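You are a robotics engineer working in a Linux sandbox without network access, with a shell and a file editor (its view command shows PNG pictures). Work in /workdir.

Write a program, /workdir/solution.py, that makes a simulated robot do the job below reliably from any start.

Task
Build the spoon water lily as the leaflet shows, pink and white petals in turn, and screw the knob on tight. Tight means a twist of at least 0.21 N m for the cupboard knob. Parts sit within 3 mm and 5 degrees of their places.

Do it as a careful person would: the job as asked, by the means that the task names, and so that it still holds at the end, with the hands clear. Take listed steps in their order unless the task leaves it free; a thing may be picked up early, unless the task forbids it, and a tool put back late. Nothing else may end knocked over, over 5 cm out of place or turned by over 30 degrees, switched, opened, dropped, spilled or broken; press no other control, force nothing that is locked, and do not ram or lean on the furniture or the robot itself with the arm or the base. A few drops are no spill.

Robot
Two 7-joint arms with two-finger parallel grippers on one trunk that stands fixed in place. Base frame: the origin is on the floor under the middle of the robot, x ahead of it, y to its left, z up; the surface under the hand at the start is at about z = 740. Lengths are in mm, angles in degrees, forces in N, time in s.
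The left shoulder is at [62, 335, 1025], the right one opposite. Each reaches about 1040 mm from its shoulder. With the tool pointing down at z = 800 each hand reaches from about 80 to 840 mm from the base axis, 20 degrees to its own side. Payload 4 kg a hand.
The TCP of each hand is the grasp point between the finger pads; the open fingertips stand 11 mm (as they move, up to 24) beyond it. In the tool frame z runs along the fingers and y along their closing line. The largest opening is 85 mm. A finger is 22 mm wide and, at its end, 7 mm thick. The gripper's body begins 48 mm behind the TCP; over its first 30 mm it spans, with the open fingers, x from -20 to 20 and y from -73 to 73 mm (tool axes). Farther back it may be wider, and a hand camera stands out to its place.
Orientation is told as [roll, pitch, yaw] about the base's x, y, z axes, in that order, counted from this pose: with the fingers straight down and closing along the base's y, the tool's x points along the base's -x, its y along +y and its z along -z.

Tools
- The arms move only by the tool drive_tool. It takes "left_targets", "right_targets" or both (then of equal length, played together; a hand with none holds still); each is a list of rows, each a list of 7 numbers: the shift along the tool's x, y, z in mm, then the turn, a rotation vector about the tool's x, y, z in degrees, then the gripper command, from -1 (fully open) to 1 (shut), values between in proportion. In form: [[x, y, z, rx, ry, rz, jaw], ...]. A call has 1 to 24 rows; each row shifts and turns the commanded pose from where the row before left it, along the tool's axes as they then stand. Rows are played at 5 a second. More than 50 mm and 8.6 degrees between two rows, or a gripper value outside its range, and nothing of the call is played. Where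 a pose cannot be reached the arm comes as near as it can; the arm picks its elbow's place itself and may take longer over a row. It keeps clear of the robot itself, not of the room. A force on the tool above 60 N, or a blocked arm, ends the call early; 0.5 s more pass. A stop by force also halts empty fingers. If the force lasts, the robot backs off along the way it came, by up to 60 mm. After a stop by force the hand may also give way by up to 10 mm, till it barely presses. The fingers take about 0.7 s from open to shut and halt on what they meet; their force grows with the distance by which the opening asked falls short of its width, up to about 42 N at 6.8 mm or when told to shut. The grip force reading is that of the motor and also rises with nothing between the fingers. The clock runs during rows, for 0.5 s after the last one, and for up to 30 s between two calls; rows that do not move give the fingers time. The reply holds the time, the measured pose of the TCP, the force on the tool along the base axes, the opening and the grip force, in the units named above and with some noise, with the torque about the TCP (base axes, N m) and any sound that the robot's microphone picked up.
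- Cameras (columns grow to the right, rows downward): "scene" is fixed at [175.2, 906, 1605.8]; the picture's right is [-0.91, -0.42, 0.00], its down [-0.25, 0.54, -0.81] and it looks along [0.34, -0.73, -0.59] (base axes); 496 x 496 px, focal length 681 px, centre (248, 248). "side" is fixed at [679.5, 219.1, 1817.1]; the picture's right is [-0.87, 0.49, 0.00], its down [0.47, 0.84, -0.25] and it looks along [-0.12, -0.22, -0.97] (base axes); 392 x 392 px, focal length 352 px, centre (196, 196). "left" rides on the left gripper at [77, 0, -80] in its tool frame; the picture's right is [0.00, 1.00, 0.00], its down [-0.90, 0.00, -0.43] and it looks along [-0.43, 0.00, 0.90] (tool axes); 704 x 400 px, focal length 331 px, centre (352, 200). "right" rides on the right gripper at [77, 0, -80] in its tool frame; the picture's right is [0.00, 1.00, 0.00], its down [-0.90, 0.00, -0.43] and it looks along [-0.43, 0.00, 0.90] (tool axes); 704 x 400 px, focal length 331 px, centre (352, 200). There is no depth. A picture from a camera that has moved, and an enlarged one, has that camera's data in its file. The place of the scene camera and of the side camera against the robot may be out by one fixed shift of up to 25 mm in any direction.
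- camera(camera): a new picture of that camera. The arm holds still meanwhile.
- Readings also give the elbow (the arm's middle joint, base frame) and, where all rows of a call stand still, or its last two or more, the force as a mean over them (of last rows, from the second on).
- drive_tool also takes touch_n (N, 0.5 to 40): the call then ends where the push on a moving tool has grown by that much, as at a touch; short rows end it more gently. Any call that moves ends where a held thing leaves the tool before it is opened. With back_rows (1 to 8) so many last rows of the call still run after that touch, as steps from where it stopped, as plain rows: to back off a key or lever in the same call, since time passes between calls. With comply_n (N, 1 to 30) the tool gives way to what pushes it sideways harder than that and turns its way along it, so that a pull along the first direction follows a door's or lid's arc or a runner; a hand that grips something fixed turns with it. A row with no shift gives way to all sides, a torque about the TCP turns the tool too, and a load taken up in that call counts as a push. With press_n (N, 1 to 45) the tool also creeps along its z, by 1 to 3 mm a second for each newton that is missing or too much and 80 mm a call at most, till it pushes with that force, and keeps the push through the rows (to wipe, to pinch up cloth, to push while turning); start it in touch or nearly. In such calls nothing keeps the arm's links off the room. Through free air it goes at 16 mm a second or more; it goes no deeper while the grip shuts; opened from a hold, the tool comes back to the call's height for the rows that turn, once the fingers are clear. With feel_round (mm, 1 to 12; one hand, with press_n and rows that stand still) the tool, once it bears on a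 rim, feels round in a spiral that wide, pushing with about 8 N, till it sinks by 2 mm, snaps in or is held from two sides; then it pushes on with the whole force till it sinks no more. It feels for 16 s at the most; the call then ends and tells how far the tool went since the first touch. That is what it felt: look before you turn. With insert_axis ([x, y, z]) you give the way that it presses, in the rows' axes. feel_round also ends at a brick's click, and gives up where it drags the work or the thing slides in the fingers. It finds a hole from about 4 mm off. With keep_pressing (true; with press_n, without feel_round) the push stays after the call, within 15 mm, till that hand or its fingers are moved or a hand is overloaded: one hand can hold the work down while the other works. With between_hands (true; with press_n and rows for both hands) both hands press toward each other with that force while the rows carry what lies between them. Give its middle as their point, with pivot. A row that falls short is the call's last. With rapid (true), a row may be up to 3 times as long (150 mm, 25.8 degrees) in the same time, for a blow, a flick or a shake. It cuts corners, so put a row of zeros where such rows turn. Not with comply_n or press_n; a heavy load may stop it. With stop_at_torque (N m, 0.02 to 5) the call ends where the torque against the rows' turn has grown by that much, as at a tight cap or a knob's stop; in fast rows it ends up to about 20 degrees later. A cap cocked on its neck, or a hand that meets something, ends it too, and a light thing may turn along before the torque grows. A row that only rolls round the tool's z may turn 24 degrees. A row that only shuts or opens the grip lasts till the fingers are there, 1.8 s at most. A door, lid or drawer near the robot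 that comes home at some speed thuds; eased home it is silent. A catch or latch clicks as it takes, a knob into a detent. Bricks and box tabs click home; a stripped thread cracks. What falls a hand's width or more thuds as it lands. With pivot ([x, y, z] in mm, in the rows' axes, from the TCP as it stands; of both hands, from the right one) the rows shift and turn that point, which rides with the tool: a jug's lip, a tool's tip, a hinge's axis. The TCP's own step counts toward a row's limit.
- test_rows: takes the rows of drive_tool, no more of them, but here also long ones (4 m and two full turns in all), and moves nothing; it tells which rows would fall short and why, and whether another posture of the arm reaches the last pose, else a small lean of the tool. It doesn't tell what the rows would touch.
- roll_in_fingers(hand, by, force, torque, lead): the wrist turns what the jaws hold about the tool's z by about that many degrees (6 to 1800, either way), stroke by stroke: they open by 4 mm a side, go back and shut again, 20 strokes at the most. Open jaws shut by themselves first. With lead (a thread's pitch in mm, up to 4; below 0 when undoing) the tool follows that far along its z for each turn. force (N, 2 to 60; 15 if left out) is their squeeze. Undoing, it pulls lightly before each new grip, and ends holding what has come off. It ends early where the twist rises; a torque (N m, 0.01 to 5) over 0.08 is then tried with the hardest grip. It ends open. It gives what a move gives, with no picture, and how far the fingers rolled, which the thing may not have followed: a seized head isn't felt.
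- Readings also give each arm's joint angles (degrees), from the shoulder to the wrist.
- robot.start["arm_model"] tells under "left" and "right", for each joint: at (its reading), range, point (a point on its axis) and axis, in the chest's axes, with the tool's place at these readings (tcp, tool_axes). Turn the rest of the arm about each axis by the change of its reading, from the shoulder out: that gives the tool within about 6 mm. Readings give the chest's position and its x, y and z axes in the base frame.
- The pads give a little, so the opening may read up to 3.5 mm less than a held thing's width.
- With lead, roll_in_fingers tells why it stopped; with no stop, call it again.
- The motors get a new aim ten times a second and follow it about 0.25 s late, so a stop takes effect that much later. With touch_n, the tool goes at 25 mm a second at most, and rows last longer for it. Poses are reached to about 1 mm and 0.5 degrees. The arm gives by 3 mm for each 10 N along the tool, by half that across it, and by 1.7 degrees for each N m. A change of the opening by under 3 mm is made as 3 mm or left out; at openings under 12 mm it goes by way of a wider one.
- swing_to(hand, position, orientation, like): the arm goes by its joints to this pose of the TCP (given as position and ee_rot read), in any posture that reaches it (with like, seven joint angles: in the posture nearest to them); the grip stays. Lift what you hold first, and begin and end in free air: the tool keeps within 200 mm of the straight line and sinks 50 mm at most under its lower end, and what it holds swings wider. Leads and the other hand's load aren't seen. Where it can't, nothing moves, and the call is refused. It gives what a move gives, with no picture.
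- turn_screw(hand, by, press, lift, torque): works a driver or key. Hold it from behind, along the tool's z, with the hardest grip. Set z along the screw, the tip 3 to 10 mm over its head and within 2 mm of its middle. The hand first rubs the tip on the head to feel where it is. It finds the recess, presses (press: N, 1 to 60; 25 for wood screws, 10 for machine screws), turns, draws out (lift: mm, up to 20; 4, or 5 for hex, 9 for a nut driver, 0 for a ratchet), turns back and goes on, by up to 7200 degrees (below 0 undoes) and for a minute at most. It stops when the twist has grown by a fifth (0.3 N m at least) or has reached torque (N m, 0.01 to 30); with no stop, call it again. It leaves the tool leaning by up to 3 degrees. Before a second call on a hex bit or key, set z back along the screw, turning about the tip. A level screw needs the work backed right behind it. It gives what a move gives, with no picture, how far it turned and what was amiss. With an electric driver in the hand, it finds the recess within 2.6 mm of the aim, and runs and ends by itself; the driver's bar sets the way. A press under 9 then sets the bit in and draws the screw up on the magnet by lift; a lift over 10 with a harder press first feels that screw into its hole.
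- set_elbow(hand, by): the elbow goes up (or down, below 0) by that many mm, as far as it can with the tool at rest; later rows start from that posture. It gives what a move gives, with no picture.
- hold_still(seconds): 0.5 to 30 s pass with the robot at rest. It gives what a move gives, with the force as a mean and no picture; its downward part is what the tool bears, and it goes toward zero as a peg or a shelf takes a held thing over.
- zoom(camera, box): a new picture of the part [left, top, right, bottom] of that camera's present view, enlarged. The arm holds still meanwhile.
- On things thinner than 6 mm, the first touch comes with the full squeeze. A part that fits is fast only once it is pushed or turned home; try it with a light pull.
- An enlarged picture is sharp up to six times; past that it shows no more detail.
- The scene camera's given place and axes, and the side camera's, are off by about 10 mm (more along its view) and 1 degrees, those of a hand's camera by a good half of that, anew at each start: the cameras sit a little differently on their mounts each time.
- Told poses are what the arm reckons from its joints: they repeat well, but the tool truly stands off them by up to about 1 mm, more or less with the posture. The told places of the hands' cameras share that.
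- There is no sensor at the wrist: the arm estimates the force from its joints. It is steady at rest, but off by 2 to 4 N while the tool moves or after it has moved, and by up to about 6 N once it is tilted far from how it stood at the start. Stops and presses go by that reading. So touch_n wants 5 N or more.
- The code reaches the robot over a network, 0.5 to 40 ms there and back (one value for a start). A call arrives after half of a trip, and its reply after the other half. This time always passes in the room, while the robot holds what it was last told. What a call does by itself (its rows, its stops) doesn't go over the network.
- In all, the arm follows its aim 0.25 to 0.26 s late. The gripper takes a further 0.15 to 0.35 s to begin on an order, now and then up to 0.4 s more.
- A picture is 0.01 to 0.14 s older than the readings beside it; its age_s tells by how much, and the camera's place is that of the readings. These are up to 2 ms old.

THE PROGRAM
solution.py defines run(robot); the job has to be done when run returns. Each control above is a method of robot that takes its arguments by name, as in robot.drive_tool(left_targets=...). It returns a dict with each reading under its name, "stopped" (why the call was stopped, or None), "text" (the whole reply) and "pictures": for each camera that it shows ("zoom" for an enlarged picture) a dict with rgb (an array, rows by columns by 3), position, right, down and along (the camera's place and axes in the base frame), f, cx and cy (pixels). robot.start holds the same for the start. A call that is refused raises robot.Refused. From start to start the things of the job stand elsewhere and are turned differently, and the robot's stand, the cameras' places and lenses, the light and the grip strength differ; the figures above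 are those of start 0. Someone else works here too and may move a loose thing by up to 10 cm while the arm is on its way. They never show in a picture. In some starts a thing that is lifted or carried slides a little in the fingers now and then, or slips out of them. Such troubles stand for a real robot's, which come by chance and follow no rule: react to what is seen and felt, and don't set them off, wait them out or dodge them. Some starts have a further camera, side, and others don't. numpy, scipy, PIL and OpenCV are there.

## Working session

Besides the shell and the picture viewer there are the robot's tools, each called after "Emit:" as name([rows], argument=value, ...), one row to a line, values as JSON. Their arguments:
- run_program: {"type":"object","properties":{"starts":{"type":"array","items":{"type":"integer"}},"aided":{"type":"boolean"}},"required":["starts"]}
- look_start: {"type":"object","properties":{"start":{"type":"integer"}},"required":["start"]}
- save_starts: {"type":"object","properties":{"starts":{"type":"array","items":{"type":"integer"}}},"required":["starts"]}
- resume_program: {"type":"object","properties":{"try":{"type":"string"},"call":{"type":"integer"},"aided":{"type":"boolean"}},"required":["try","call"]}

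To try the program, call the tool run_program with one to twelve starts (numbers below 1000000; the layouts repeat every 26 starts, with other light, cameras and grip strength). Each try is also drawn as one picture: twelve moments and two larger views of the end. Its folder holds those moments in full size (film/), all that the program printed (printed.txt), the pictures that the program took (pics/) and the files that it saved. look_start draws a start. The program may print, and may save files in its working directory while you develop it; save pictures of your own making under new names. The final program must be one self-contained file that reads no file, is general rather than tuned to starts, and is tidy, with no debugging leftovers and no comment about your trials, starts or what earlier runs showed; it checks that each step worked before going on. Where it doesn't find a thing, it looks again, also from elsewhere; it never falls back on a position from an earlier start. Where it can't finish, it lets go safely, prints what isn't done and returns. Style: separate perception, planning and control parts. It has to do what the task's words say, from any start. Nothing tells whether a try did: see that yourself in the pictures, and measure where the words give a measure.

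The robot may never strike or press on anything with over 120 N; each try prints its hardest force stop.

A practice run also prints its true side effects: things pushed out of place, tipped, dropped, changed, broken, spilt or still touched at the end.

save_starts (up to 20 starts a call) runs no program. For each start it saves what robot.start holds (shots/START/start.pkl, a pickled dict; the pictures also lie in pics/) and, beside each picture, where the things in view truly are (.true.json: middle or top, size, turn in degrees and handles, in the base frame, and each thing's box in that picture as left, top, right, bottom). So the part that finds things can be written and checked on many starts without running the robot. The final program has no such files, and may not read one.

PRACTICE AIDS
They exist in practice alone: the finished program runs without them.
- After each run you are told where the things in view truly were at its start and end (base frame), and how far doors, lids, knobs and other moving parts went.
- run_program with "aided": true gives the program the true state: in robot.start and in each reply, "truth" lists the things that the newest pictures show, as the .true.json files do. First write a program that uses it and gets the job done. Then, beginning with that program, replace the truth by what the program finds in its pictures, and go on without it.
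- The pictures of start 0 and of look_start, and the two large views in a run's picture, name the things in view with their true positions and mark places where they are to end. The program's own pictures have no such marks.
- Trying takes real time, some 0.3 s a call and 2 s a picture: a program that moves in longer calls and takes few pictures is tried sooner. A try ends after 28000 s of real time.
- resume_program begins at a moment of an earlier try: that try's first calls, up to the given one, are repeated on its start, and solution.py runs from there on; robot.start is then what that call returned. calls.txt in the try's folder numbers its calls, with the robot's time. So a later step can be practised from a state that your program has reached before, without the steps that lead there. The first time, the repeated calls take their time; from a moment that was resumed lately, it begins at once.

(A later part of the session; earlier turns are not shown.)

```bash
cd /workdir && sed -n 1,140p runs/058_start156/log.txt | cut -c1-260
```

```text
[771 1114s]    look_over [526. 533. 740.] ['white spoon']  cpu7
[786 1130s]    review +white spoon [872.5  97.2 746.9] yaw141.5 tilt25.9 s0.83
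[786 1130s]    look_over [622. 542. 740.] []  cpu7
[786 1130s] TAKE left white spoon [872.5  97.2 746.9] yaw141.5 tilt25.9 pitch25 roll-0 w38 lean51 RELAY slot 5 cost 6.8
[798 1163s]    close_in d=[-3.1   1.1  -5.46] r=[-1.1  0.5 -0.3] score 0.77 n354 
[798 1163s] PRINT Trying again: there is less room round the white spoon than it seemed.
[798 1163s]    at left [ -4.  66. -11.  73. -80.  25. -68.] [821. 142. 776.] open 45.1
[799 1165s] TAKE left white spoon [875.3  92.7 743.4] yaw141.2 tilt26.2 pitch31 roll-13 w10 lean59 RELAY slot 5 cost 5.1
[805 1182s]    review ~teaspoon d=[ 2.96 -0.79 -2.59] r=[-1.1 -1.9  1.2]
[811 1190s]    close_in d=[-0.29  1.94 -0.39] r=[ 3.2 -0.2  0.5] score 0.79 n163 
[822 1208s]    check_hold d=[ 1.41  1.08 -2.43] r=[ 0.1 -3.3 -1.4] score 0.73 n38 
[822 1208s]    take width 10.4  
[828 1218s]    check_hold d=[-1.84 -0.5   2.44] r=[0.6 3.1 0.8] score 0.74 n37 
[833 1227s]    let_go [ 410.4 -120.4  742.6] yaw45.0 tilt24.9  
[851 1244s]    review +white spoon [ 410.1 -120.7  740.7] yaw42.8 tilt23.3 s0.83; ~teaspoon d=[ 1.1  -3.89  0.4 ] r=[-1.9 -0.3  5.2]
[851 1244s]    look_over [453. -77. 751.] []  cpu6
[851 1244s] TAKE right white spoon [ 410.1 -120.7  740.7] yaw42.8 tilt23.3 pitch5 roll-0 w10 lean28 direct slot 5 cost 0.7
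[864 1270s]    close_in d=[ 1.4  -0.58  0.06] r=[-0.6 -0.6 -0. ] score 0.83 n426 
[874 1281s]    check_hold d=[ 0.15 -0.1   0.18] r=[ 0.1 -0.1  0.2] score 0.80 n166 
[874 1281s]    take width 10.1  
[878 1286s]    measure_base d=[-4.64  1.35 -0.48] r=[  0.   0. -10.] score 0.61 n232 
[880 1287s]    check_hold d=[ 0.11 -0.03  0.14] r=[-0.2 -0.  -0.2] score 0.74 n165 
[884 1293s]    check_hold d=[0.01 0.08 0.02] r=[0.2 0.  0.1] score 0.80 n166 
[886 1294s]    measure_base d=[-0.33 -0.72  0.13] r=[0. 0. 0.] score 0.73 n33 
[892 1300s]    call drive_tool {'touch_n': 7} stopped: stopped in row 8 (right hand): touch {} [676.0, -96.9, 810.8] [-2.9, 1.3, 0.8] 10.1 [0.04, -0.64, 0.17]
[892 1303s]    insert slot 5 lean 5 d=[-0.26 -0.36 -0.39] r=[ 0.  -0.2  0.1] F=[-2.9, 1.3, 0.8]  
[895 1306s]    let_go [ 672.2 -105.3  768.9] yaw65.5 tilt0.2  
[897 1307s]    confirm d=[ 0.39 -0.46 -0.03] r=[-0.1  0.7 -0.1] score 0.82 n202 
[897 1307s] TAKE right small hub [ 478.6 -406.5  740.8] yaw69.0 tilt0.0 pitch-0 roll-0 w24 lean0 direct slot None cost 0.0
[909 1329s]    close_in d=[ 0.16 -0.33 -0.8 ] r=[0.  0.1 0.1] score 0.83 n653 
[915 1335s]    check_hold d=[-0.22 -0.68 -0.08] r=[-0.2  0.1  0.2] score 0.84 n205 
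[915 1335s]    take width 23.5  
[921 1344s]    measure_base d=[ 0.45 -1.17 -0.24] r=[-0.   0.   1.5] score 0.76 n62 
[923 1346s]    check_hold d=[-0.27  0.04 -0.01] r=[0.1 0.4 0.1] score 0.82 n207 
[928 1351s]    check_hold d=[ 0.08 -0.07  0.01] r=[-0.1 -0.1 -0.1] score 0.82 n207 
[931 1353s]    call drive_tool {'touch_n': 7} stopped: stopped in row 21 (right hand): touch {} [660.2, -133.5, 849.9] [-2.3, 1.8, 1.6] 23.5 [-0.11, -0.51, 0.08]
[931 1358s]    insert slot None lean 0 d=[-0.26 -0.05 -0.78] r=[-0.1  0.2 -0.2] F=[-2.3, 1.8, 1.6]  
[934 1361s]    let_go [ 660.2 -133.4  796.3] yaw155.1 tilt0.3  
[936 1362s]    confirm d=[-0.28  0.16  0.09] r=[ 0.   0.1 -0.2] score 0.82 n314 
[936 1362s] TAKE right teaspoon [ 506.3 -300.4  741.3] yaw13.2 tilt28.6 pitch-0 roll-0 w8 lean29 direct slot 0 cost 0.5
[949 1379s]    close_in d=[ 0.59  0.33 -0.16] r=[ 0.1 -0.6 -0.1] score 0.82 n339 
[955 1386s]    check_hold d=[-0.17  0.03  0.02] r=[-1.2  0.4 -0.3] score 0.79 n122 
[955 1386s]    take width 8.1  
[959 1395s]    measure_base d=[ 0.4   0.75 -0.19] r=[-0.  -0.  -0.1] score 0.84 n328 
[961 1397s]    check_hold d=[ 0.56 -0.14 -0.42] r=[-0.3 -1.   0.1] score 0.75 n121 
[965 1401s]    check_hold d=[-0.25  0.32  0.63] r=[ 0.5  0.9 -0.1] score 0.76 n117 
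[967 1402s]    measure_base d=[-0.11 -0.25  0.13] r=[-0.  -0.   0.1] score 0.77 n56 
[971 1408s]    insert slot 0 lean 1 d=[-0.34 -0.58 -1.7 ] r=[-0.   0.4 -0.1] F=[-3.8, 0.9, 4.4]  
[974 1411s]    let_go [ 641.9 -124.9  801. ] yaw155.1 tilt0.4  
[976 1412s]    confirm d=[ 0.37 -0.45 -0.53] r=[-0.   0.6 -0.2] score 0.79 n159 
[976 1412s] TAKE right teaspoon [ 754.2 -412.2  743.6] yaw-156.9 tilt1.3 pitch-0 roll-0 w8 lean1 direct slot 3 cost 0.9
[989 1441s]    close_in d=[-1.61  0.19 -2.54] r=[-0.3  0.5  0.5] score 0.81 n347 
[999 1452s]    check_hold d=[ 0.23 -0.07  1.67] r=[-0.1  0.2  0. ] score 0.79 n117 
[999 1452s]    take width 8.1  
[1003 1460s]    measure_base d=[-0.52 -0.7   0.35] r=[ 0.   0.  -0.1] score 0.82 n320 
[1005 1461s]    check_hold d=[0.15 0.04 0.07] r=[ 0.1 -0.1  0.2] score 0.81 n117 
[1009 1466s]    check_hold d=[ 0.04 -0.12  0.13] r=[-0.1  0.1  0.2] score 0.78 n117 
[1011 1467s]    measure_base d=[-0.56  0.55  0.05] r=[ 0. -0. -0.] score 0.77 n60 
[1018 1476s]    insert slot 3 lean 0 d=[-0.22  0.02 -1.81] r=[-0.2  0.1  0.3] F=[-2.6, 1.4, 4.8]  
[1021 1480s]    let_go [ 678.4 -142.3  801.2] yaw-24.7 tilt0.2  
[1023 1481s]    confirm d=[ 0.82  0.09 -1.02] r=[-0.1  0.6  0.1] score 0.79 n155 
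[1023 1481s] TAKE right teaspoon [ 581.  -549.3  740.4] yaw1.0 tilt27.6 pitch-5 roll-0 w8 lean23 direct slot 4 cost 1.4
[1035 1497s]    close_in d=[ 0.01 -0.7   0.37] r=[ 0.5 -0.1 -0.4] score 0.83 n343 
[1043 1506s]    check_hold d=[-0.53 -0.08 -0.38] r=[-0.6  0.7  0.2] score 0.80 n119 
[1043 1506s]    take width 8.1  
[1047 1510s]    measure_base d=[ 0.03 -0.21 -0.28] r=[-0.  -0.1  0.2] score 0.82 n312 
[1049 1511s]    check_hold d=[ 0.23 -0.08  0.49] r=[-0.3  0.2  0.1] score 0.81 n121 
[1053 1516s]    check_hold d=[0.09 0.24 0.2 ] r=[ 0.7 -0.2  0.1] score 0.80 n121 
[1055 1517s]    measure_base d=[ 0.28 -0.    0.08] r=[-0. -0.  0.] score 0.78 n49 
[1062 1524s]    call drive_tool {'touch_n': 7} stopped: stopped in row 8 (right hand): touch {} [680.0, -120.9, 842.7] [-1.9, 0.2, 2.9] 8.1 [0.12, -0.45, 0.09]
[1062 1527s]    insert slot 4 lean 6 d=[ 0.52 -0.84 -1.09] r=[ 0.  -0.4 -0. ] F=[-1.9, 0.2, 2.9]  
[1065 1530s]    let_go [ 677.6 -122.5  801.8] yaw35.2 tilt0.4  
[1067 1531s]    confirm d=[ 0.74 -0.55 -0.77] r=[ 0.1  0.8 -0.5] score 0.80 n154 
[1067 1531s] TAKE right teaspoon [ 716.3 -267.4  742.6] yaw-81.2 tilt1.5 pitch5 roll-0 w8 lean4 direct slot 1 cost 2.5
[1078 1547s]    close_in d=[-1.32  2.8  -1.51] r=[ 0.3  0.4 -4.6] score 0.80 n203 
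[1088 1558s]    check_hold d=[-0.4   0.21  1.64] r=[ 1.   2.3 -0.4] score 0.66 n18 
[1088 1558s]    take width 8.1  
[1092 1564s]    measure_base d=[-0.24 -0.09  0.09] r=[-0.   0.  -0.7] score 0.81 n292 
[1094 1566s]    check_hold d=[ 0.29 -0.15 -0.25] r=[-1.2 -0.5  0.2] score 0.67 n17 
[1098 1570s]    check_hold d=[-0.04  0.04  0.06] r=[ 0.1  0.1 -0.1] score 0.66 n17 
[1100 1571s]    measure_base d=[ 0.04 -0.26  0.04] r=[ 0.   0.  -0.1] score 0.82 n262 
[1105 1578s]    insert slot 1 lean 3 d=[ 0.13  0.13 -2.03] r=[-0.2 -0.   0. ] F=[-2.7, 1.9, 4.1]  
[1108 1581s]    let_go [ 644.1 -144.9  801. ] yaw-145.5 tilt0.2  
[1110 1582s]    confirm d=[-1.81  0.2  -0.32] r=[-0.2  2.1 -0.2] score 0.78 n63 
[1110 1582s] TAKE right teaspoon [ 846.5 -440.8  740.7] yaw50.0 tilt27.4 pitch-60 roll-0 w8 lean33 RELAY slot 2 cost 2.0
[1122 1603s]    close_in d=[-0.3   0.07 -0.07] r=[ 1.7  0.4 -0. ] score 0.80 n272 
[1128 1609s]    check_hold d=[-0.12  0.03 -0.03] r=[0.6 0.1 0.1] score 0.76 n33 
[1128 1609s]    take width 8.1  
[1137 1624s]    check_hold d=[-0.07 -0.02  0.07] r=[-0.4  0.  -0.1] score 0.75 n38 
[1142 1631s]    let_go [ 461.2 -112.8  740.8] yaw89.8 tilt25.2  
[1159 1645s]    review +teaspoon [ 460.2 -111.7  740.2] yaw89.9 tilt27.1 s0.84
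[1159 1645s]    look_over [461. -66. 751.] []  
[1159 1645s] TAKE right teaspoon [ 460.2 -111.7  740.2] yaw89.9 tilt27.1 pitch-0 roll-0 w8 lean27 direct slot 5 cost 0.6
[1169 1664s]    close_in d=[-0.75  0.16  0.74] r=[-0.   0.7 -0.1] score 0.79 n210 
[1179 1674s]    check_hold d=[-0.49 -0.21 -0.  ] r=[-1.8  0.3  0.1] score 0.72 n27 
[1179 1674s]    take width 8.1  
[1184 1680s]    measure_base d=[ 0.01  0.09 -0.23] r=[-0.   0.  -0.4] score 0.81 n264 
[1186 1681s]    check_hold d=[ 0.09  0.05 -0.11] r=[ 0.3 -0.2 -0.1] score 0.73 n28 
[1190 1685s]    check_hold d=[-0.03  0.01  0.01] r=[-0.  0.  0.] score 0.73 n28 
[1192 1686s]    measure_base d=[-0.35 -0.01  0.11] r=[-0.  0. -0.] score 0.77 n231 
[1194 1690s]    insert slot 5 lean 2 d=[-0.26 -0.16 -1.52] r=[ 0.5  0.3 -0.4] F=[-2.5, 0.8, 5.4]  
[1197 1693s]    let_go [ 659.7 -113.9  801.4] yaw93.6 tilt0.6  
[1199 1694s]    confirm d=[-1.28 -0.03 -0.28] r=[ 0.3  1.9 -0.3] score 0.78 n64 
[1199 1694s] TAKE right teaspoon [ 734.4 -375.   742. ] yaw11.5 tilt29.4 pitch-30 roll-0 w8 lean7 RELAY slot 2 cost 1.3
[1210 1714s]    close_in d=[ 2.88  0.47 -0.74] r=[ 0.8 -3.6 -0. ] score 0.83 n263 
[1220 1725s]    check_hold d=[-0.4   0.59 -0.34] r=[ 0.3  0.1 -0.1] score 0.80 n89 
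[1220 1725s]    take width 8.1  
[1228 1739s]    check_hold d=[-0.28 -0.18  0.08] r=[-1.1  0.9 -0.3] score 0.81 n87 
[1233 1745s]    let_go [ 460.2 -112.4  740.5] yaw89.8 tilt25.1  
[1250 1757s]    review +teaspoon [ 460.6 -113.9  740.2] yaw90.3 tilt27.1 s0.85
[1250 1757s]    look_over [460. -66. 751.] []  
[1250 1757s] TAKE right teaspoon [ 460.6 -113.9  740.2] yaw90.3 tilt27.1 pitch-0 roll-0 w8 lean27 direct slot 2 cost 0.6
[1261 1780s]    close_in d=[-0.89 -0.01  0.68] r=[ 0.1  0.7 -0.1] score 0.81 n209 
[1268 1787s]    check_hold d=[ 0.3  -0.03  0.52] r=[0.1 0.4 0.1] score 0.72 n26 
[1268 1787s]    take width 8.1  
[1273 1802s]    measure_base d=[ 0.56 -0.35  0.25] r=[-0.   0.1 -0.4] score 0.80 n239 
[1275 1803s]    check_hold d=[ 0.11  0.06 -0.06] r=[ 0.  -0.2 -0.2] score 0.72 n26 
[1279 1808s]    check_hold d=[-0.1   0.06  0.11] r=[ 0.5  0.2 -0.1] score 0.73 n28 
[1281 1809s]    measure_base d=[ 0.26  0.18 -0.1 ] r=[0.  0.  0.1] score 0.78 n194 
[1283 1812s]    insert slot 2 lean 1 d=[-0.23  0.22 -1.49] r=[-0.1  0.1  0.1] F=[-1.1, 1.4, 5.3]  
[1286 1816s]    let_go [ 661.8 -152.8  801.5] yaw-86.1 tilt0.1  
[1288 1817s]    confirm d=[-1.34 -0.14 -0.02] r=[-0.2  1.9  0.3] score 0.77 n61 
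[1288 1817s] TAKE right disc [ 805.6 -508.4  741.2] yaw0.1 tilt0.0 pitch-10 roll17 w52 lean20 direct slot None cost 0.5
[1299 1837s]    close_in d=[ 1.08  0.21 -1.25] r=[ 0.1  0.  -0.7] score 0.77 n296 
[1309 1849s]    check_hold d=[-0.4   0.36 -0.27] r=[ 0.5  0.8 -0.1] score 0.80 n125 
[1309 1849s]    take width 50.7  
[1314 1856s]    measure_base d=[-0.12 -0.2  -0.28] r=[-0.   0.   0.4] score 0.65 n20 
[1316 1857s]    check_hold d=[ 0.09 -0.04  0.11] r=[ 0.1 -0.4 -0.6] score 0.80 n125 
[1320 1861s]    check_hold d=[ 0.41 -0.48  1.22] r=[-1.4 -0.8  0.6] score 0.78 n125 
[1323 1866s]    insert slot None lean 19 d=[ 0.72  0.12 -0.76] r=[0.1 0.1 0. ] F=[-1.4, 2.0, 5.4]  
[1326 1869s]    let_go [ 660.9 -133.2  830. ] yaw0.0 tilt0.1  
[1328 1870s]    confirm d=[ 1.05 -0.11 -0.18] r=[-0.6 -0.3 -0.4] score 0.83 n131 
[1328 1870s] TAKE right knob [462.6  30.1 740. ] yaw41.9 tilt0.0 pitch-0 roll-0 w31 lean0 direct slot None cost 0.0
[1340 1886s]    close_in d=[-0.58 -0.39  0.97] r=[ 0.  -0.  -1.1] score 0.75 n189 
[1346 1892s]    check_hold d=[ 0.06 -0.8   0.98] r=[-0.3 -0.2 -0. ] score 0.76 n64 
[1346 1892s]    take width 31.1  
[1351 1907s]    measure_base d=[-0.28  0.12 -0.4 ] r=[-0.  -0.   0.2] score 0.68 n21 
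[1353 1908s]    check_hold d=[-0.19 -0.04  0.32] r=[0.2 0.  0.1] score 0.75 n64 
[1358 1924s]    check_hold d=[ 0.02 -0.12 -0.05] r=[-0.2  0.1 -0.7] score 0.77 n64 
[1365 1931s]    call drive_tool {'touch_n': 7} stopped: stopped in row 4 (right hand): touch {} [660.2, -132.1, 885.9] [-1.2, -0.5, 1.1] 31.1 [0.21, -0.22, 0.17]
```

```bash
cd /workdir && cat src/a_geometry.py src/b_models.py src/d_world.py src/e_arm.py
```

```text
"""Builds the spoon water lily of the leaflet and screws its knob on tight.

Perception fits models of the parts to the pictures of the hand cameras. Planning chooses a hand, a grasp
and a seat for each part, and makes room where there is none. Control carries that out and checks it; after
a setback the job goes on from a new look.
"""

import collections
import contextlib
import functools
import itertools
from dataclasses import dataclass, field, replace

import cv2
import numpy as np
from scipy.optimize import least_squares, linear_sum_assignment
from scipy.spatial import ConvexHull
from scipy.spatial.transform import Rotation

# ======================================================================================
# Geometry: poses are 4 x 4 matrices, lengths are in mm, angles in degrees
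# ======================================================================================

X, Y, Z = np.eye(3)
TOOL_DOWN = np.diag([-1.0, 1.0, -1.0, 1.0])


def unit(v):
    return v / np.maximum(np.linalg.norm(v, axis=-1, keepdims=True), 1e-9)


def frame(rotation=np.eye(3), origin=(0, 0, 0)):
    pose = np.eye(4)
    pose[:3, :3], pose[:3, 3] = rotation, origin
    return pose


def shift(*xyz):
    return frame(origin=np.ravel(xyz))


def turn(axis, angle=1.0):
    """Turn about an axis by an angle, or by a rotation vector alone."""
    return frame(Rotation.from_rotvec(np.asarray(axis, float) * angle, degrees=True).as_matrix())


def raised(pose, height):
    return shift(0, 0, height) @ pose


def inverse(pose):
    return frame(pose[:3, :3].T, -pose[:3, :3].T @ pose[:3, 3])


def place(pose, points):
    return np.asarray(points, float) @ pose[:3, :3].T + pose[:3, 3]


def rotation_vector(pose):
    return Rotation.from_matrix(pose[:3, :3]).as_rotvec(degrees=True)


def angle_between(a, b):
    return float(np.degrees(np.arccos(np.clip(unit(a) @ unit(b), -1, 1))))


def heading(v):
    return float(np.degrees(np.arctan2(v[1], v[0])))


def wrap(angle, period=360.0):
    return (angle + period / 2) % period - period / 2


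def tilt_of(pose):
    return angle_between(pose[:3, 2], Z)


def blend(a, b, share):
    """The pose that share of the way from a to b."""
    pose = a @ turn(rotation_vector(inverse(a) @ b), share)
    pose[:3, 3] = a[:3, 3] + share * (b[:3, 3] - a[:3, 3])
    return pose


def pose_from_reading(position, angles):
    return frame(Rotation.from_euler("xyz", angles, degrees=True).as_matrix(), position) @ TOOL_DOWN


def reading_from_pose(pose):
    angles = Rotation.from_matrix((pose @ TOOL_DOWN)[:3, :3]).as_euler("xyz", degrees=True)
    return pose[:3, 3].tolist(), angles.tolist()


def ring(radius, z, count=32):
    angles = np.linspace(0, 2 * np.pi, count, endpoint=False)
    return np.c_[radius * np.cos(angles), radius * np.sin(angles), np.full(count, float(z))]


def corners(xs, ys, zs):
    return np.array(list(itertools.product(xs, ys, zs)), float)


def along_segments(starts, ends, spacing):
    """Evenly spread points on segments, and for each the number of its segment."""
    lengths = np.linalg.norm(ends - starts, axis=1)
    reach = np.r_[0, np.cumsum(lengths)]
    at = np.arange(spacing / 2, reach[-1], spacing)
    index = np.searchsorted(reach, at) - 1
    share = (at - reach[index]) / lengths[index]
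    return starts[index] + share[:, None] * (ends - starts)[index], index


class Convex:
    """A convex piece of a solid. Its tag tells what its edges look like; None hides them."""

    def __init__(self, points, tag=None, crease=50.0):
        hull = ConvexHull(points)
        self.tag = tag
        self.points = hull.points[hull.vertices]
        self.planes = np.unique(hull.equations.round(5), axis=0)
        self.middle = (self.points.min(0) + self.points.max(0)) / 2
        self.radius = np.linalg.norm(self.points - self.middle, axis=1).max()
        face, corner = np.nonzero(hull.neighbors > np.arange(len(hull.neighbors))[:, None])
        sides = np.stack([hull.equations[face], hull.equations[hull.neighbors[face, corner]]], 1)
        bend = np.einsum("ij,ij->i", sides[:, 0, :3], sides[:, 1, :3])
        real = bend < 0.99999
        self.starts = hull.points[hull.simplices[face, (corner + 1) % 3]][real]
        self.ends = hull.points[hull.simplices[face, (corner + 2) % 3]][real]
        self.sides, self.sharp = sides[real], bend[real] < np.cos(np.radians(crease))

    def edges_seen_from(self, eye):
        """Masks of the outline's edges and of the sharp edges that face the eye."""
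        facing = self.sides[..., :3] @ eye + self.sides[..., 3] > 0
        return facing[:, 0] != facing[:, 1], facing.all(1) & self.sharp

    def hides(self, points, eye, grow=0.0):
        """Whether the line of sight from each point to the eye passes through this piece."""
        at_point = points @ self.planes[:, :3].T + self.planes[:, 3] - grow
        at_eye = self.planes[:, :3] @ eye + self.planes[:, 3] - grow
        with np.errstate(divide="ignore", invalid="ignore"):
            share = at_point / (at_point - at_eye)
        enters = np.where(at_point > 0, np.where(at_eye > 0, 2.0, share), 0.0).max(1)
        leaves = np.where((at_point <= 0) & (at_eye > 0), share, 1.0).min(1)
        return enters < leaves

    def distance(self, points):
        """A lower bound of each point's distance from the piece; below 0 inside it."""
        return (points @ self.planes[:, :3].T + self.planes[:, 3]).max(-1)


@dataclass
class Mark:
    """A closed line on a flat face, running anticlockwise about the face's normal."""
    line: np.ndarray
    tag: str = "hole"
    normal: np.ndarray = field(default_factory=lambda: Z)


class Solid:
    """A rigid thing: convex pieces and the marks on them."""

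    def __init__(self, pieces, marks=()):
        self.pieces, self.marks = list(pieces), list(marks)
        self.points = np.vstack([piece.points for piece in self.pieces])
        self.middle = (self.points.min(0) + self.points.max(0)) / 2
        self.radius = np.linalg.norm(self.points - self.middle, axis=1).max()

    def hides(self, points, eye, grow=0.0):
        return np.any([piece.hides(points, eye, grow) for piece in self.pieces], axis=0)

    def distance(self, points):
        return np.min([piece.distance(points) for piece in self.pieces], axis=0)

    def visible_edges(self, eye, spacing):
        """Points on the edges that the eye sees: place, direction, outward side and tag."""
        groups = []
        for piece in self.pieces:
            if piece.tag:
                for chosen, tag in zip(piece.edges_seen_from(eye), (piece.tag, "crease")):
                    if chosen.any():
                        outward = piece.sides[chosen, :, :3].sum(1)
                        groups.append((piece.starts[chosen], piece.ends[chosen], outward, tag, piece))
        for mark in self.marks:
            if unit(eye - mark.line[0]) @ mark.normal > 0.15:
                ends = np.roll(mark.line, -1, axis=0)
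                groups.append((mark.line, ends, np.cross(ends - mark.line, mark.normal), mark.tag, None))
        found = [(np.zeros((0, 3)),) * 3 + (np.zeros(0, str),)]
        for starts, ends, outward, tag, owner in groups:
            points, index = along_segments(starts, ends, spacing * (0.6 if owner is None else 1.0))
            seen = np.ones(len(points), bool)
            for piece in self.pieces:
                if piece is not owner and len(self.pieces) > 1:
                    seen &= ~piece.hides(points, eye, -0.05 if owner is None else 0.05)
            index = index[seen]
            found.append((points[seen], unit(ends - starts)[index], unit(outward)[index],
                          np.full(len(index), tag)))
        return tuple(np.concatenate(column) for column in zip(*found))


# ======================================================================================
# Shapes of the parts and of the hand
# ======================================================================================

def lathe(profile, tag=None, count=32, crease=170.0):
    return Convex(np.vstack([ring(radius, z, count) for radius, z in profile]), tag, crease)


def slot_mark(pose, width):
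    """The mouth of a slot whose long side runs along the y axis of the pose."""
    return Mark(place(pose, np.array([[-1, -1, 0], [1, -1, 0], [1, 1, 0], [-1, 1, 0]]) * [1.8, width / 2, 0]))


def underside_mark(radius, z, tag="hole"):
    return Mark(ring(radius, z)[::-1], tag, -Z)


class Hub(Solid):
    """A wooden disc with a ring of slots and a boss. The origin is in its bottom face."""

    FACE = 20.0

    def __init__(self, radius, boss, height, slots, slot_radius, slot_width):
        self.slots = [turn(Z, 360 / slots * k) @ shift(slot_radius, 0, self.FACE) for k in range(slots)]
        pieces = [lathe([(radius - 1, 0), (radius, 1), (radius, self.FACE - 1), (radius - 1, self.FACE)], "wood"),
                  lathe([(boss, 1), (boss, height - 1), (boss - 1, height)], "wood")]
        bore = [Mark(ring(3.5, height, 24)), underside_mark(3.5, 0)]
        super().__init__(pieces, [slot_mark(slot, slot_width) for slot in self.slots] + bore)


class Spoon(Solid):
    """A spoon as it stands in a slot: the origin is the tang's tip, z runs up the tang and
    the bowl lies toward +x."""

    RISE, THICK = 13.5, 2.8

    def __init__(self, colour, width, bend, stem, waist, bowl):
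        (waist_at, waist_width), (bowl_at, length, breadth, depth, proud) = waist, bowl
        self.width, self.bend, self.bowl_size = width, bend, (length, breadth)
        self.stem = shift(0, 0, bend) @ turn(Y, -self.RISE)
        self.bowl = self.stem @ shift(bowl_at + length / 2, 0, proud)
        wide, thick = [-width / 2, width / 2], [-self.THICK / 2, self.THICK / 2]
        narrow = [-waist_width / 2, waist_width / 2]
        tang = np.vstack([corners([-0.5, 0.5], [1.6 - width / 2, width / 2 - 1.6], [0]),
                          corners(thick, wide, [2.7, bend - 1.0]),
                          place(self.stem, corners([0.8, 1.4], wide, thick[1:]))])
        root = np.vstack([corners([1.1], wide, thick), corners([waist_at + 0.2], narrow, thick)])
        neck = np.vstack([corners([stem], wide, thick), corners([waist_at - 0.2], narrow, thick)])
        egg = ring(1, 0, 28)
        egg[:, 1] *= 1 - 0.15 * egg[:, 0]
        egg *= [length / 2, breadth / 2, 0]
        shell = [egg] + [egg * share - [0, 0, 1.5 + depth * (1 - share ** 2)] for share in (1, 0.75, 0.4)]
        super().__init__([Convex(tang, "steel"), Convex(place(self.stem, root), "steel"),
                          Convex(place(self.stem, neck), "steel"),
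                          Convex(place(self.bowl, np.vstack(shell)), colour)])


def rack_solid(length, columns, pitch, slot_width):
    places = [shift(x, (k - (columns - 1) / 2) * pitch, RACK_HEIGHT) for k in range(columns) for x in (-12, 12)]
    block = corners([-40, 40], [-length / 2, length / 2], [0, RACK_HEIGHT])
    return Solid([Convex(block, "grey")], [slot_mark(pose, slot_width) for pose in places])


def tin_solid():
    """A fluted wall round a floor with a hole."""
    rim = ring(1, TIN_HEIGHT, 160)
    rim[:, :2] *= 56.0 + 1.1 * np.cos(np.linspace(0, 40 * np.pi, 160, endpoint=False))[:, None]
    stave = [(r, side * r * 0.268, z) for r, z in ((42, 0), (43, 0), (52, 15.3), (53, 15.3)) for side in (-1, 1)]
    wall = [Convex(place(turn(Z, angle), stave)) for angle in range(0, 360, 30)]
    marks = [Mark(rim, "green"), Mark(ring(43.2, TIN_FLOOR, 48), "plain"), Mark(ring(3.5, TIN_FLOOR, 24), "plain")]
    return Solid(wall + [lathe([(43, 0), (43, TIN_FLOOR - 0.2)], count=12)], marks)


def knob_solid():
    """Eight lobes on a short foot."""
    profile = [(7.6, 6), (16.1, 11.8), (16.2, 19.5), (11.6, 24.8), (2, KNOB_HEIGHT)]
    bar = np.vstack([ring(radius, z, 24) * [1, 0.62, 1] for radius, z in profile])
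    return Solid([Convex(place(turn(Z, angle), bar), "orange", 170) for angle in np.arange(22.5, 180, 45)]
                 + [lathe([(9, 0), (9, 1.6), (6.5, 6.5)], "orange")], [underside_mark(9, 0, "plain")])


def leaflet_solid():
    """A leaning board on a prop. The origin is under the middle of its lower edge."""
    board = place(shift(0, 0, 9) @ turn(Y, LEAFLET_LEAN), corners([0, 2], [-210, 210], [0, 297]))
    prop = np.vstack([board + [3, 0, -2], corners([5, 190], [-210, 210], [0, 7])]) * [1, 0.995, 1]
    return Solid([Convex(board, "paper", 170), Convex(prop)])


def under_board(leaflet, points):
    """Whether points are in the open space under either end of the leaflet's board."""
    x, y, z = place(inverse(leaflet.pose), points).T
    return (np.abs(y) > 170) & (z > 4) & (x > 10 + z * np.tan(np.radians(LEAFLET_LEAN)))


TABLE, LEAFLET_LEAN = 740.0, 31.0
ROOM = np.array([[100.0, -900.0], [1100.0, 900.0]])
ROD_TOP, STAND_SEAT, RACK_HEIGHT = 111.0, 22.0, 22.5
TIN_FLOOR, TIN_HEIGHT, DISC_HEIGHT, KNOB_HEIGHT = 2.0, 16.0, 12.3, 26.0

SOUP_SPOON = dict(width=10.0, bend=20.0, stem=28.6, waist=(15.5, 7.1), bowl=(25.5, 55.8, 37.6, 7.5, 1.0))
SHAPES = {
    "stand": Solid([lathe([(59.7, 0), (59.7, 10.5), (56.4, 13)], "black", 48), lathe([(25, 2), (25, STAND_SEAT)]),
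                    lathe([(3, 5), (3, ROD_TOP - 1.2), (1.8, ROD_TOP)], "steel", 12)]),
    "tin": tin_solid(),
    "large hub": Hub(38.0, 15.0, 32.0, 8, 30.0, 11.0),
    "small hub": Hub(28.0, 12.0, 43.0, 6, 20.0, 9.0),
    "disc": Solid([lathe([(26, 0), (26, DISC_HEIGHT - 1.1), (24.9, DISC_HEIGHT)], "yellow", 48)],
                  [Mark(ring(3.5, DISC_HEIGHT, 24), "plain"), underside_mark(3.5, DISC_HEIGHT - 1.6, "plain"),
                   underside_mark(24.5, 0)]),
    "knob": knob_solid(),
    "pink spoon": Spoon("pink", **SOUP_SPOON),
    "white spoon": Spoon("white", **SOUP_SPOON),
    "teaspoon": Spoon("purple", 8.0, 19.3, 20.9, (11.8, 5.6), (18.0, 41.5, 27.9, 5.3, 0.7)),
    "long rack": rack_solid(230, 4, 60, 11),
    "short rack": rack_solid(146, 3, 52, 9),
    "leaflet": leaflet_solid(),
    "finished lily": Solid([lathe([(112, 0), (112, 70), (26, 130)])]),
}

CAMERA_MOUNT = shift(77, 0, -80) @ turn(Y, -25.4) @ turn(Z, 90)
WIDEST = 85.0


def fingertip(opening):
    """How far the fingertips stand beyond the TCP; they swing forward as they close."""
    return float(np.sqrt(57.5 ** 2 - (opening / 2 - 5.6) ** 2) - 33.0)


def prism(half_depth, outline):
    return np.array([(x, y, z) for x in (-half_depth, half_depth) for y, z in outline], float)


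@functools.cache
def fingers_solid(opening):
    inner, tip = opening / 2, fingertip(opening)
    swing = opening / WIDEST
    one_side = [corners([-11, 11], [inner, inner + 7], [tip - 38, tip]),
                prism(8, [(inner + 6, tip - 7), (inner + 10, tip - 7), (inner + 13, tip - 15),
                          (inner + 13, tip - 40), (inner + 6, tip - 40)]),
                prism(15, [(inner + 1, tip - 38), (inner + 14, tip - 36), (inner + 33, tip - 41),
                           (65 + 5 * swing, -58 - 25 * swing), (58 + 5 * swing, -72 - 21 * swing), (30, -88)]),
                prism(20, [(inner + 2, tip - 50), (inner + 13, tip - 44), (20, -84), (7, -78)])]
    return Solid([Convex(points * [1, side, 1]) for points in one_side for side in (-1, 1)])


HAND_BODY = Solid([
    Convex(prism(15, [(-17, -48), (17, -48), (-42, -80), (42, -80), (-36, -97), (36, -97)])),
    lathe([(40, -96), (40, -260)], count=12), lathe([(45, -250), (62, -290), (62, -330), (45, -360)], count=12),
    Convex(corners([-56, -30], [-17, 17], [-119, -78])),
    Convex(place(CAMERA_MOUNT, corners([-20, 20], [-15, 15], [-29, -3]))),
    Convex(np.vstack([corners([35], [-8, 8], [-125, -113]), corners([72], [-8, 8], [-109, -97])])),
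    Convex(corners([30, 81], [-46, 46], [-161, -135]))])


# ======================================================================================
# Perception: what is known of the table
# ======================================================================================

class World:
    """The loose things, the lily as far as it is built, and what else stands in the way."""

    def __init__(self):
        self.fixed, self.loose, self.lily, self.ground = [], [], [], Ground()
        self.held = None        # the thing in the fingers, in the tool's frame
        self.vanished = []      # things that a new look did not find at their places
        self.moved = collections.defaultdict(lambda: np.zeros(3))       # how far the hands have moved each kind

    @property
    def things(self):
        return self.fixed + self.loose + self.lily

    @property
    def crown(self):
        """The topmost of the parts on the rod."""
        return [thing for thing in self.lily if "spoon" not in thing.kind][-1]

    def others(self, *things):
        return [thing for thing in self.things if thing not in things]

    def lying(self, *kinds):
        return [thing for thing in self.loose if thing.kind in kinds]

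    def built(self, *kinds):
        return [thing for thing in self.lily if thing.kind in kinds]

    def petals_of(self, part):
        return [thing for thing in self.lily if "spoon" in thing.kind and hub_for(thing.kind) == part.kind]

    def forget(self, thing):
        self.loose = [other for other in self.loose if other is not thing]

    def missing(self):
        known = [thing.kind for thing in [*self.things, self.held] if thing]
        return [kind for kind, looks in LOOKS.items() if known.count(kind) < looks.count]

    def survey(self, views):
        """Takes in views that cover the whole table."""
        self.fixed = find_leaflet(views) or self.fixed
        self.review(views)
        self.ground.measure(views, self.things)

    def review(self, views):
        """Follows the things in new views: forgets those that have left, and adds those newly seen."""
        if self.lily and self.seen_at(self.crown, views) is None:
            self.follow_lily(views)
        for thing in list(self.loose):
            pose = self.seen_at(thing, views)
            if pose is None:
                self.loose.remove(thing)
                self.vanished.append(thing)
            elif gap_between(thing, pose) > 4:
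                thing.pose = settled(thing.kind, pose)
        kinds = self.missing()
        if kinds:
            found = [(thing, view) for view in views for thing, view in sightings(view, kinds, self.things)
                     if not self.may_deceive(thing)]
            for thing in merged(found, views, self.things):
                self.loose.append(thing)
                self.ground.explain(thing)

    def may_deceive(self, thing):
        """Whether a doubtful sighting is at a place where such sightings have come to nothing."""
        return thing.score < SURE and sum(other.kind == thing.kind and np.linalg.norm(other.centre - thing.centre) < 60
                                          for other in self.vanished) > 2

    def seen_at(self, thing, views):
        """A thing's pose as far as the views tell, or None if it is no longer at its place."""
        others = as_obstacles(self.others(thing))
        views = [view for view in views if view.shows(thing.points, others).mean() > 0.8]
        if not views:
            return thing.pose
        fit = fit_solid(thing.solid, thing.pose, views, lying_slack(thing, 1.5), (2, 1.2, 0.9), others, 2.0)
        return fit.pose if fit.score > 0.4 and gap_between(thing, fit.pose) < 7 else None

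    def follow_lily(self, views, load=()):
        """Looks for the lily round its last place; returns whether it is found."""
        crown = self.crown
        spots = [spot for spot, _ in TopView(views, crown.centre[2]).spot(crown.kind, LOOKS[crown.kind].outline)
                 if np.linalg.norm(spot - crown.centre) < 140]
        guesses = [shift(spot - crown.centre) @ crown.pose @ turn(Z, angle - LOOKS[crown.kind].turns[-1] / 2)
                   for spot in spots[:3] for angle in LOOKS[crown.kind].turns]
        fit = best_fit(crown.solid, [crown.pose, *guesses], views, lying_slack(crown, 4), (5, 2, 1.2, 0.8),
                       [*as_obstacles(self.others(*self.lily)), *load])
        if fit.score > FOUND:
            alike = len(crown.solid.slots) if self.petals_of(crown) else 1
            motions = [fit.pose @ turn(Z, 360 / alike * k) @ inverse(crown.pose) for k in range(alike)]
            motion = max(motions, key=lambda motion: self.petals_seen(motion, views))
            for thing in self.lily:
                thing.pose = motion @ thing.pose
        return fit.score > FOUND

    def petals_seen(self, motion, views):
        """How often a petal shows its colour at the place where this motion of the lily takes it."""
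        return sum(has_colour(petal.kind, view, motion @ petal.pose, LOOKS[petal.kind].outline)
                   for petal in self.petals_of(self.crown) for view in views)

    def move_lily(self, part, pose):
        """The lily follows one of its parts to a new place; a hub's petals also turn with it."""
        riders = [part, *self.petals_of(part)]
        turned, moved = pose @ inverse(part.pose), shift((pose - part.pose)[:3, 3])
        for thing in self.lily:
            thing.pose = (turned if thing in riders else moved) @ thing.pose


# ======================================================================================
# Planning: the arms' postures
# ======================================================================================

class Arm:
    """The kinematics of one arm, for many postures at once."""

    ELBOW_TWISTS = (0.0, -15.0, 15.0, -30.0, 30.0, -50.0, 50.0)
    MARGINS = np.array([8.0, 8.0, 8.0, 5.0, 8.0, 4.0, 5.0])
    LEAST_BENDS = {1: -30.0, 3: 20.0, 5: 12.0}     # of the shoulder, the elbow and the wrist
    OFF_CHEST = 205.0                              # the wrist's least distance from the middle of the chest

    def __init__(self, start, hand, ground):
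        self.ground, model = ground, start["arm_model"][hand]
        chest = frame(np.array(start["chest axes"]).T, start["chest position"])
        self.points, self.axes = place(chest, model["point"]), unit(np.array(model["axis"]) @ chest[:3, :3].T)
        self.tool = chest @ frame(np.array(model["tool_axes"]).T, model["tcp"])
        tool, points, axes, _ = self.forward(-np.array([model["at"]]))
        self.tool, self.points, self.axes = tool[0], points[0], axes[0]
        self.low, self.high = np.array(model["range"]).T + [self.MARGINS, -self.MARGINS]
        self.low[list(self.LEAST_BENDS)] = list(self.LEAST_BENDS.values())
        self.shoulder = self.points[1]
        self.wrist = place(inverse(self.tool), self.points[5])
        self.links = np.linalg.norm(self.points[[3, 5]] - self.points[[1, 3]], axis=1)

    def forward(self, postures, joints=7):
        """Tool poses, the joints' points and axes, and the turn that the first joints make."""
        moved = np.tile(np.eye(4), (len(postures), 1, 1))
        points, axes = [], []
        for point, axis, angles in list(zip(self.points, self.axes, np.radians(postures).T))[:joints]:
            points.append(moved[:, :3, :3] @ point + moved[:, :3, 3])
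            axes.append(moved[:, :3, :3] @ axis)
            cross = np.cross(np.eye(3), axis)
            angles = angles[:, None, None]
            moved[:, :3, :3] = moved[:, :3, :3] @ (np.eye(3) + np.sin(angles) * cross
                                                   + (1 - np.cos(angles)) * cross @ cross)
            moved[:, :3, 3] = points[-1] - moved[:, :3, :3] @ point
        return moved @ self.tool, np.stack(points, 1), np.stack(axes, 1), moved

    def solve(self, poses, twists):
        """Elbow-up postures for the poses with the third joint given; NaN where there is none."""
        wrists = poses[:, :3, :3] @ self.wrist + poses[:, :3, 3]
        reach = wrists - self.shoulder
        upper, fore = self.links
        bend = np.arccos(np.clip(((reach ** 2).sum(1) - upper ** 2 - fore ** 2) / (2 * upper * fore), -1, 0.98))
        lean = (np.arctan2(np.hypot(reach[:, 0], reach[:, 1]), reach[:, 2])
                - np.arctan2(fore * np.sin(bend), upper + fore * np.cos(bend)))
        signs = np.sign(self.axes[:, 2])
        postures = np.zeros((len(poses), 7))
        postures[:, [0, 1, 3]] = np.degrees([signs[0] * np.arctan2(reach[:, 1], reach[:, 0]), lean, bend]).T
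        postures[:, 2] = twists
        for _ in range(7):
            _, points, axes, moved = self.forward(postures, 4)
            wrist = moved[:, :3, :3] @ self.points[5] + moved[:, :3, 3]
            slopes = np.cross(axes, wrist[:, None] - points)[:, [0, 1, 3]]
            steps = np.linalg.solve(slopes @ slopes.transpose(0, 2, 1) + 25 * np.eye(3),
                                    slopes @ (wrists - wrist)[..., None])[..., 0]
            postures[:, [0, 1, 3]] += np.degrees(np.clip(steps, -0.4, 0.4))
        rest = moved[:, :3, :3].transpose(0, 2, 1) @ poses[:, :3, :3] @ self.tool[:3, :3].T
        postures[:, 4] = signs[4] * np.degrees(np.arctan2(rest[:, 1, 2], rest[:, 0, 2]))
        postures[:, 5] = np.degrees(np.arccos(np.clip(rest[:, 2, 2], -1, 1)))
        postures[:, 6] = signs[6] * np.degrees(np.arctan2(rest[:, 2, 1], -rest[:, 2, 0]))
        good = ((np.linalg.norm(wrists - wrist, axis=1) < 1) & (self.room(postures) > 0).all(1)
                & (np.hypot(wrists[:, 0], np.maximum(reach[:, 2], 0)) > self.OFF_CHEST))
        return np.where(good[:, None], postures, np.nan)

    def room(self, postures):
        return np.minimum(postures - self.low, self.high - postures)

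    def wall_room(self, postures):
        """How far the forearm's axis is from what may hang on the walls."""
        joints = self.forward(postures, 6)[1]
        return self.ground.room_by_walls(np.linspace(joints[:, 3], joints[:, 5], 4)).min(0)

    def strain(self, postures):
        """It grows toward the joints' limits, with the elbow's twist and near the walls."""
        strain = (np.maximum(1 - self.room(postures) / 15, 0) ** 2).sum(1) + np.abs(postures[:, 2]) / 50
        valid = np.isfinite(strain)
        strain[valid] += (np.maximum(110 - self.wall_room(postures[valid]), 0) / 18) ** 2
        return strain

    def postures_along(self, paths):
        """For each short path of tool poses, the easiest postures that follow it, and their strain."""
        paths = np.array(paths)
        count, length, twists = len(paths), paths.shape[1], len(self.ELBOW_TWISTS)
        found = self.solve(np.repeat(paths, twists, axis=0).reshape(-1, 4, 4),
                           np.tile(np.repeat(self.ELBOW_TWISTS, length), count)).reshape(count, twists, length, 7)
        strain = self.strain(found.reshape(-1, 7)).reshape(found.shape[:3]).max(2)
        jumps = np.abs(np.diff(found, axis=2)).max((2, 3), initial=0)
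        strain = np.where(jumps < 60, np.nan_to_num(strain, nan=np.inf), np.inf)
        best = strain.argmin(1)
        return found[np.arange(count), best], strain[np.arange(count), best]
```

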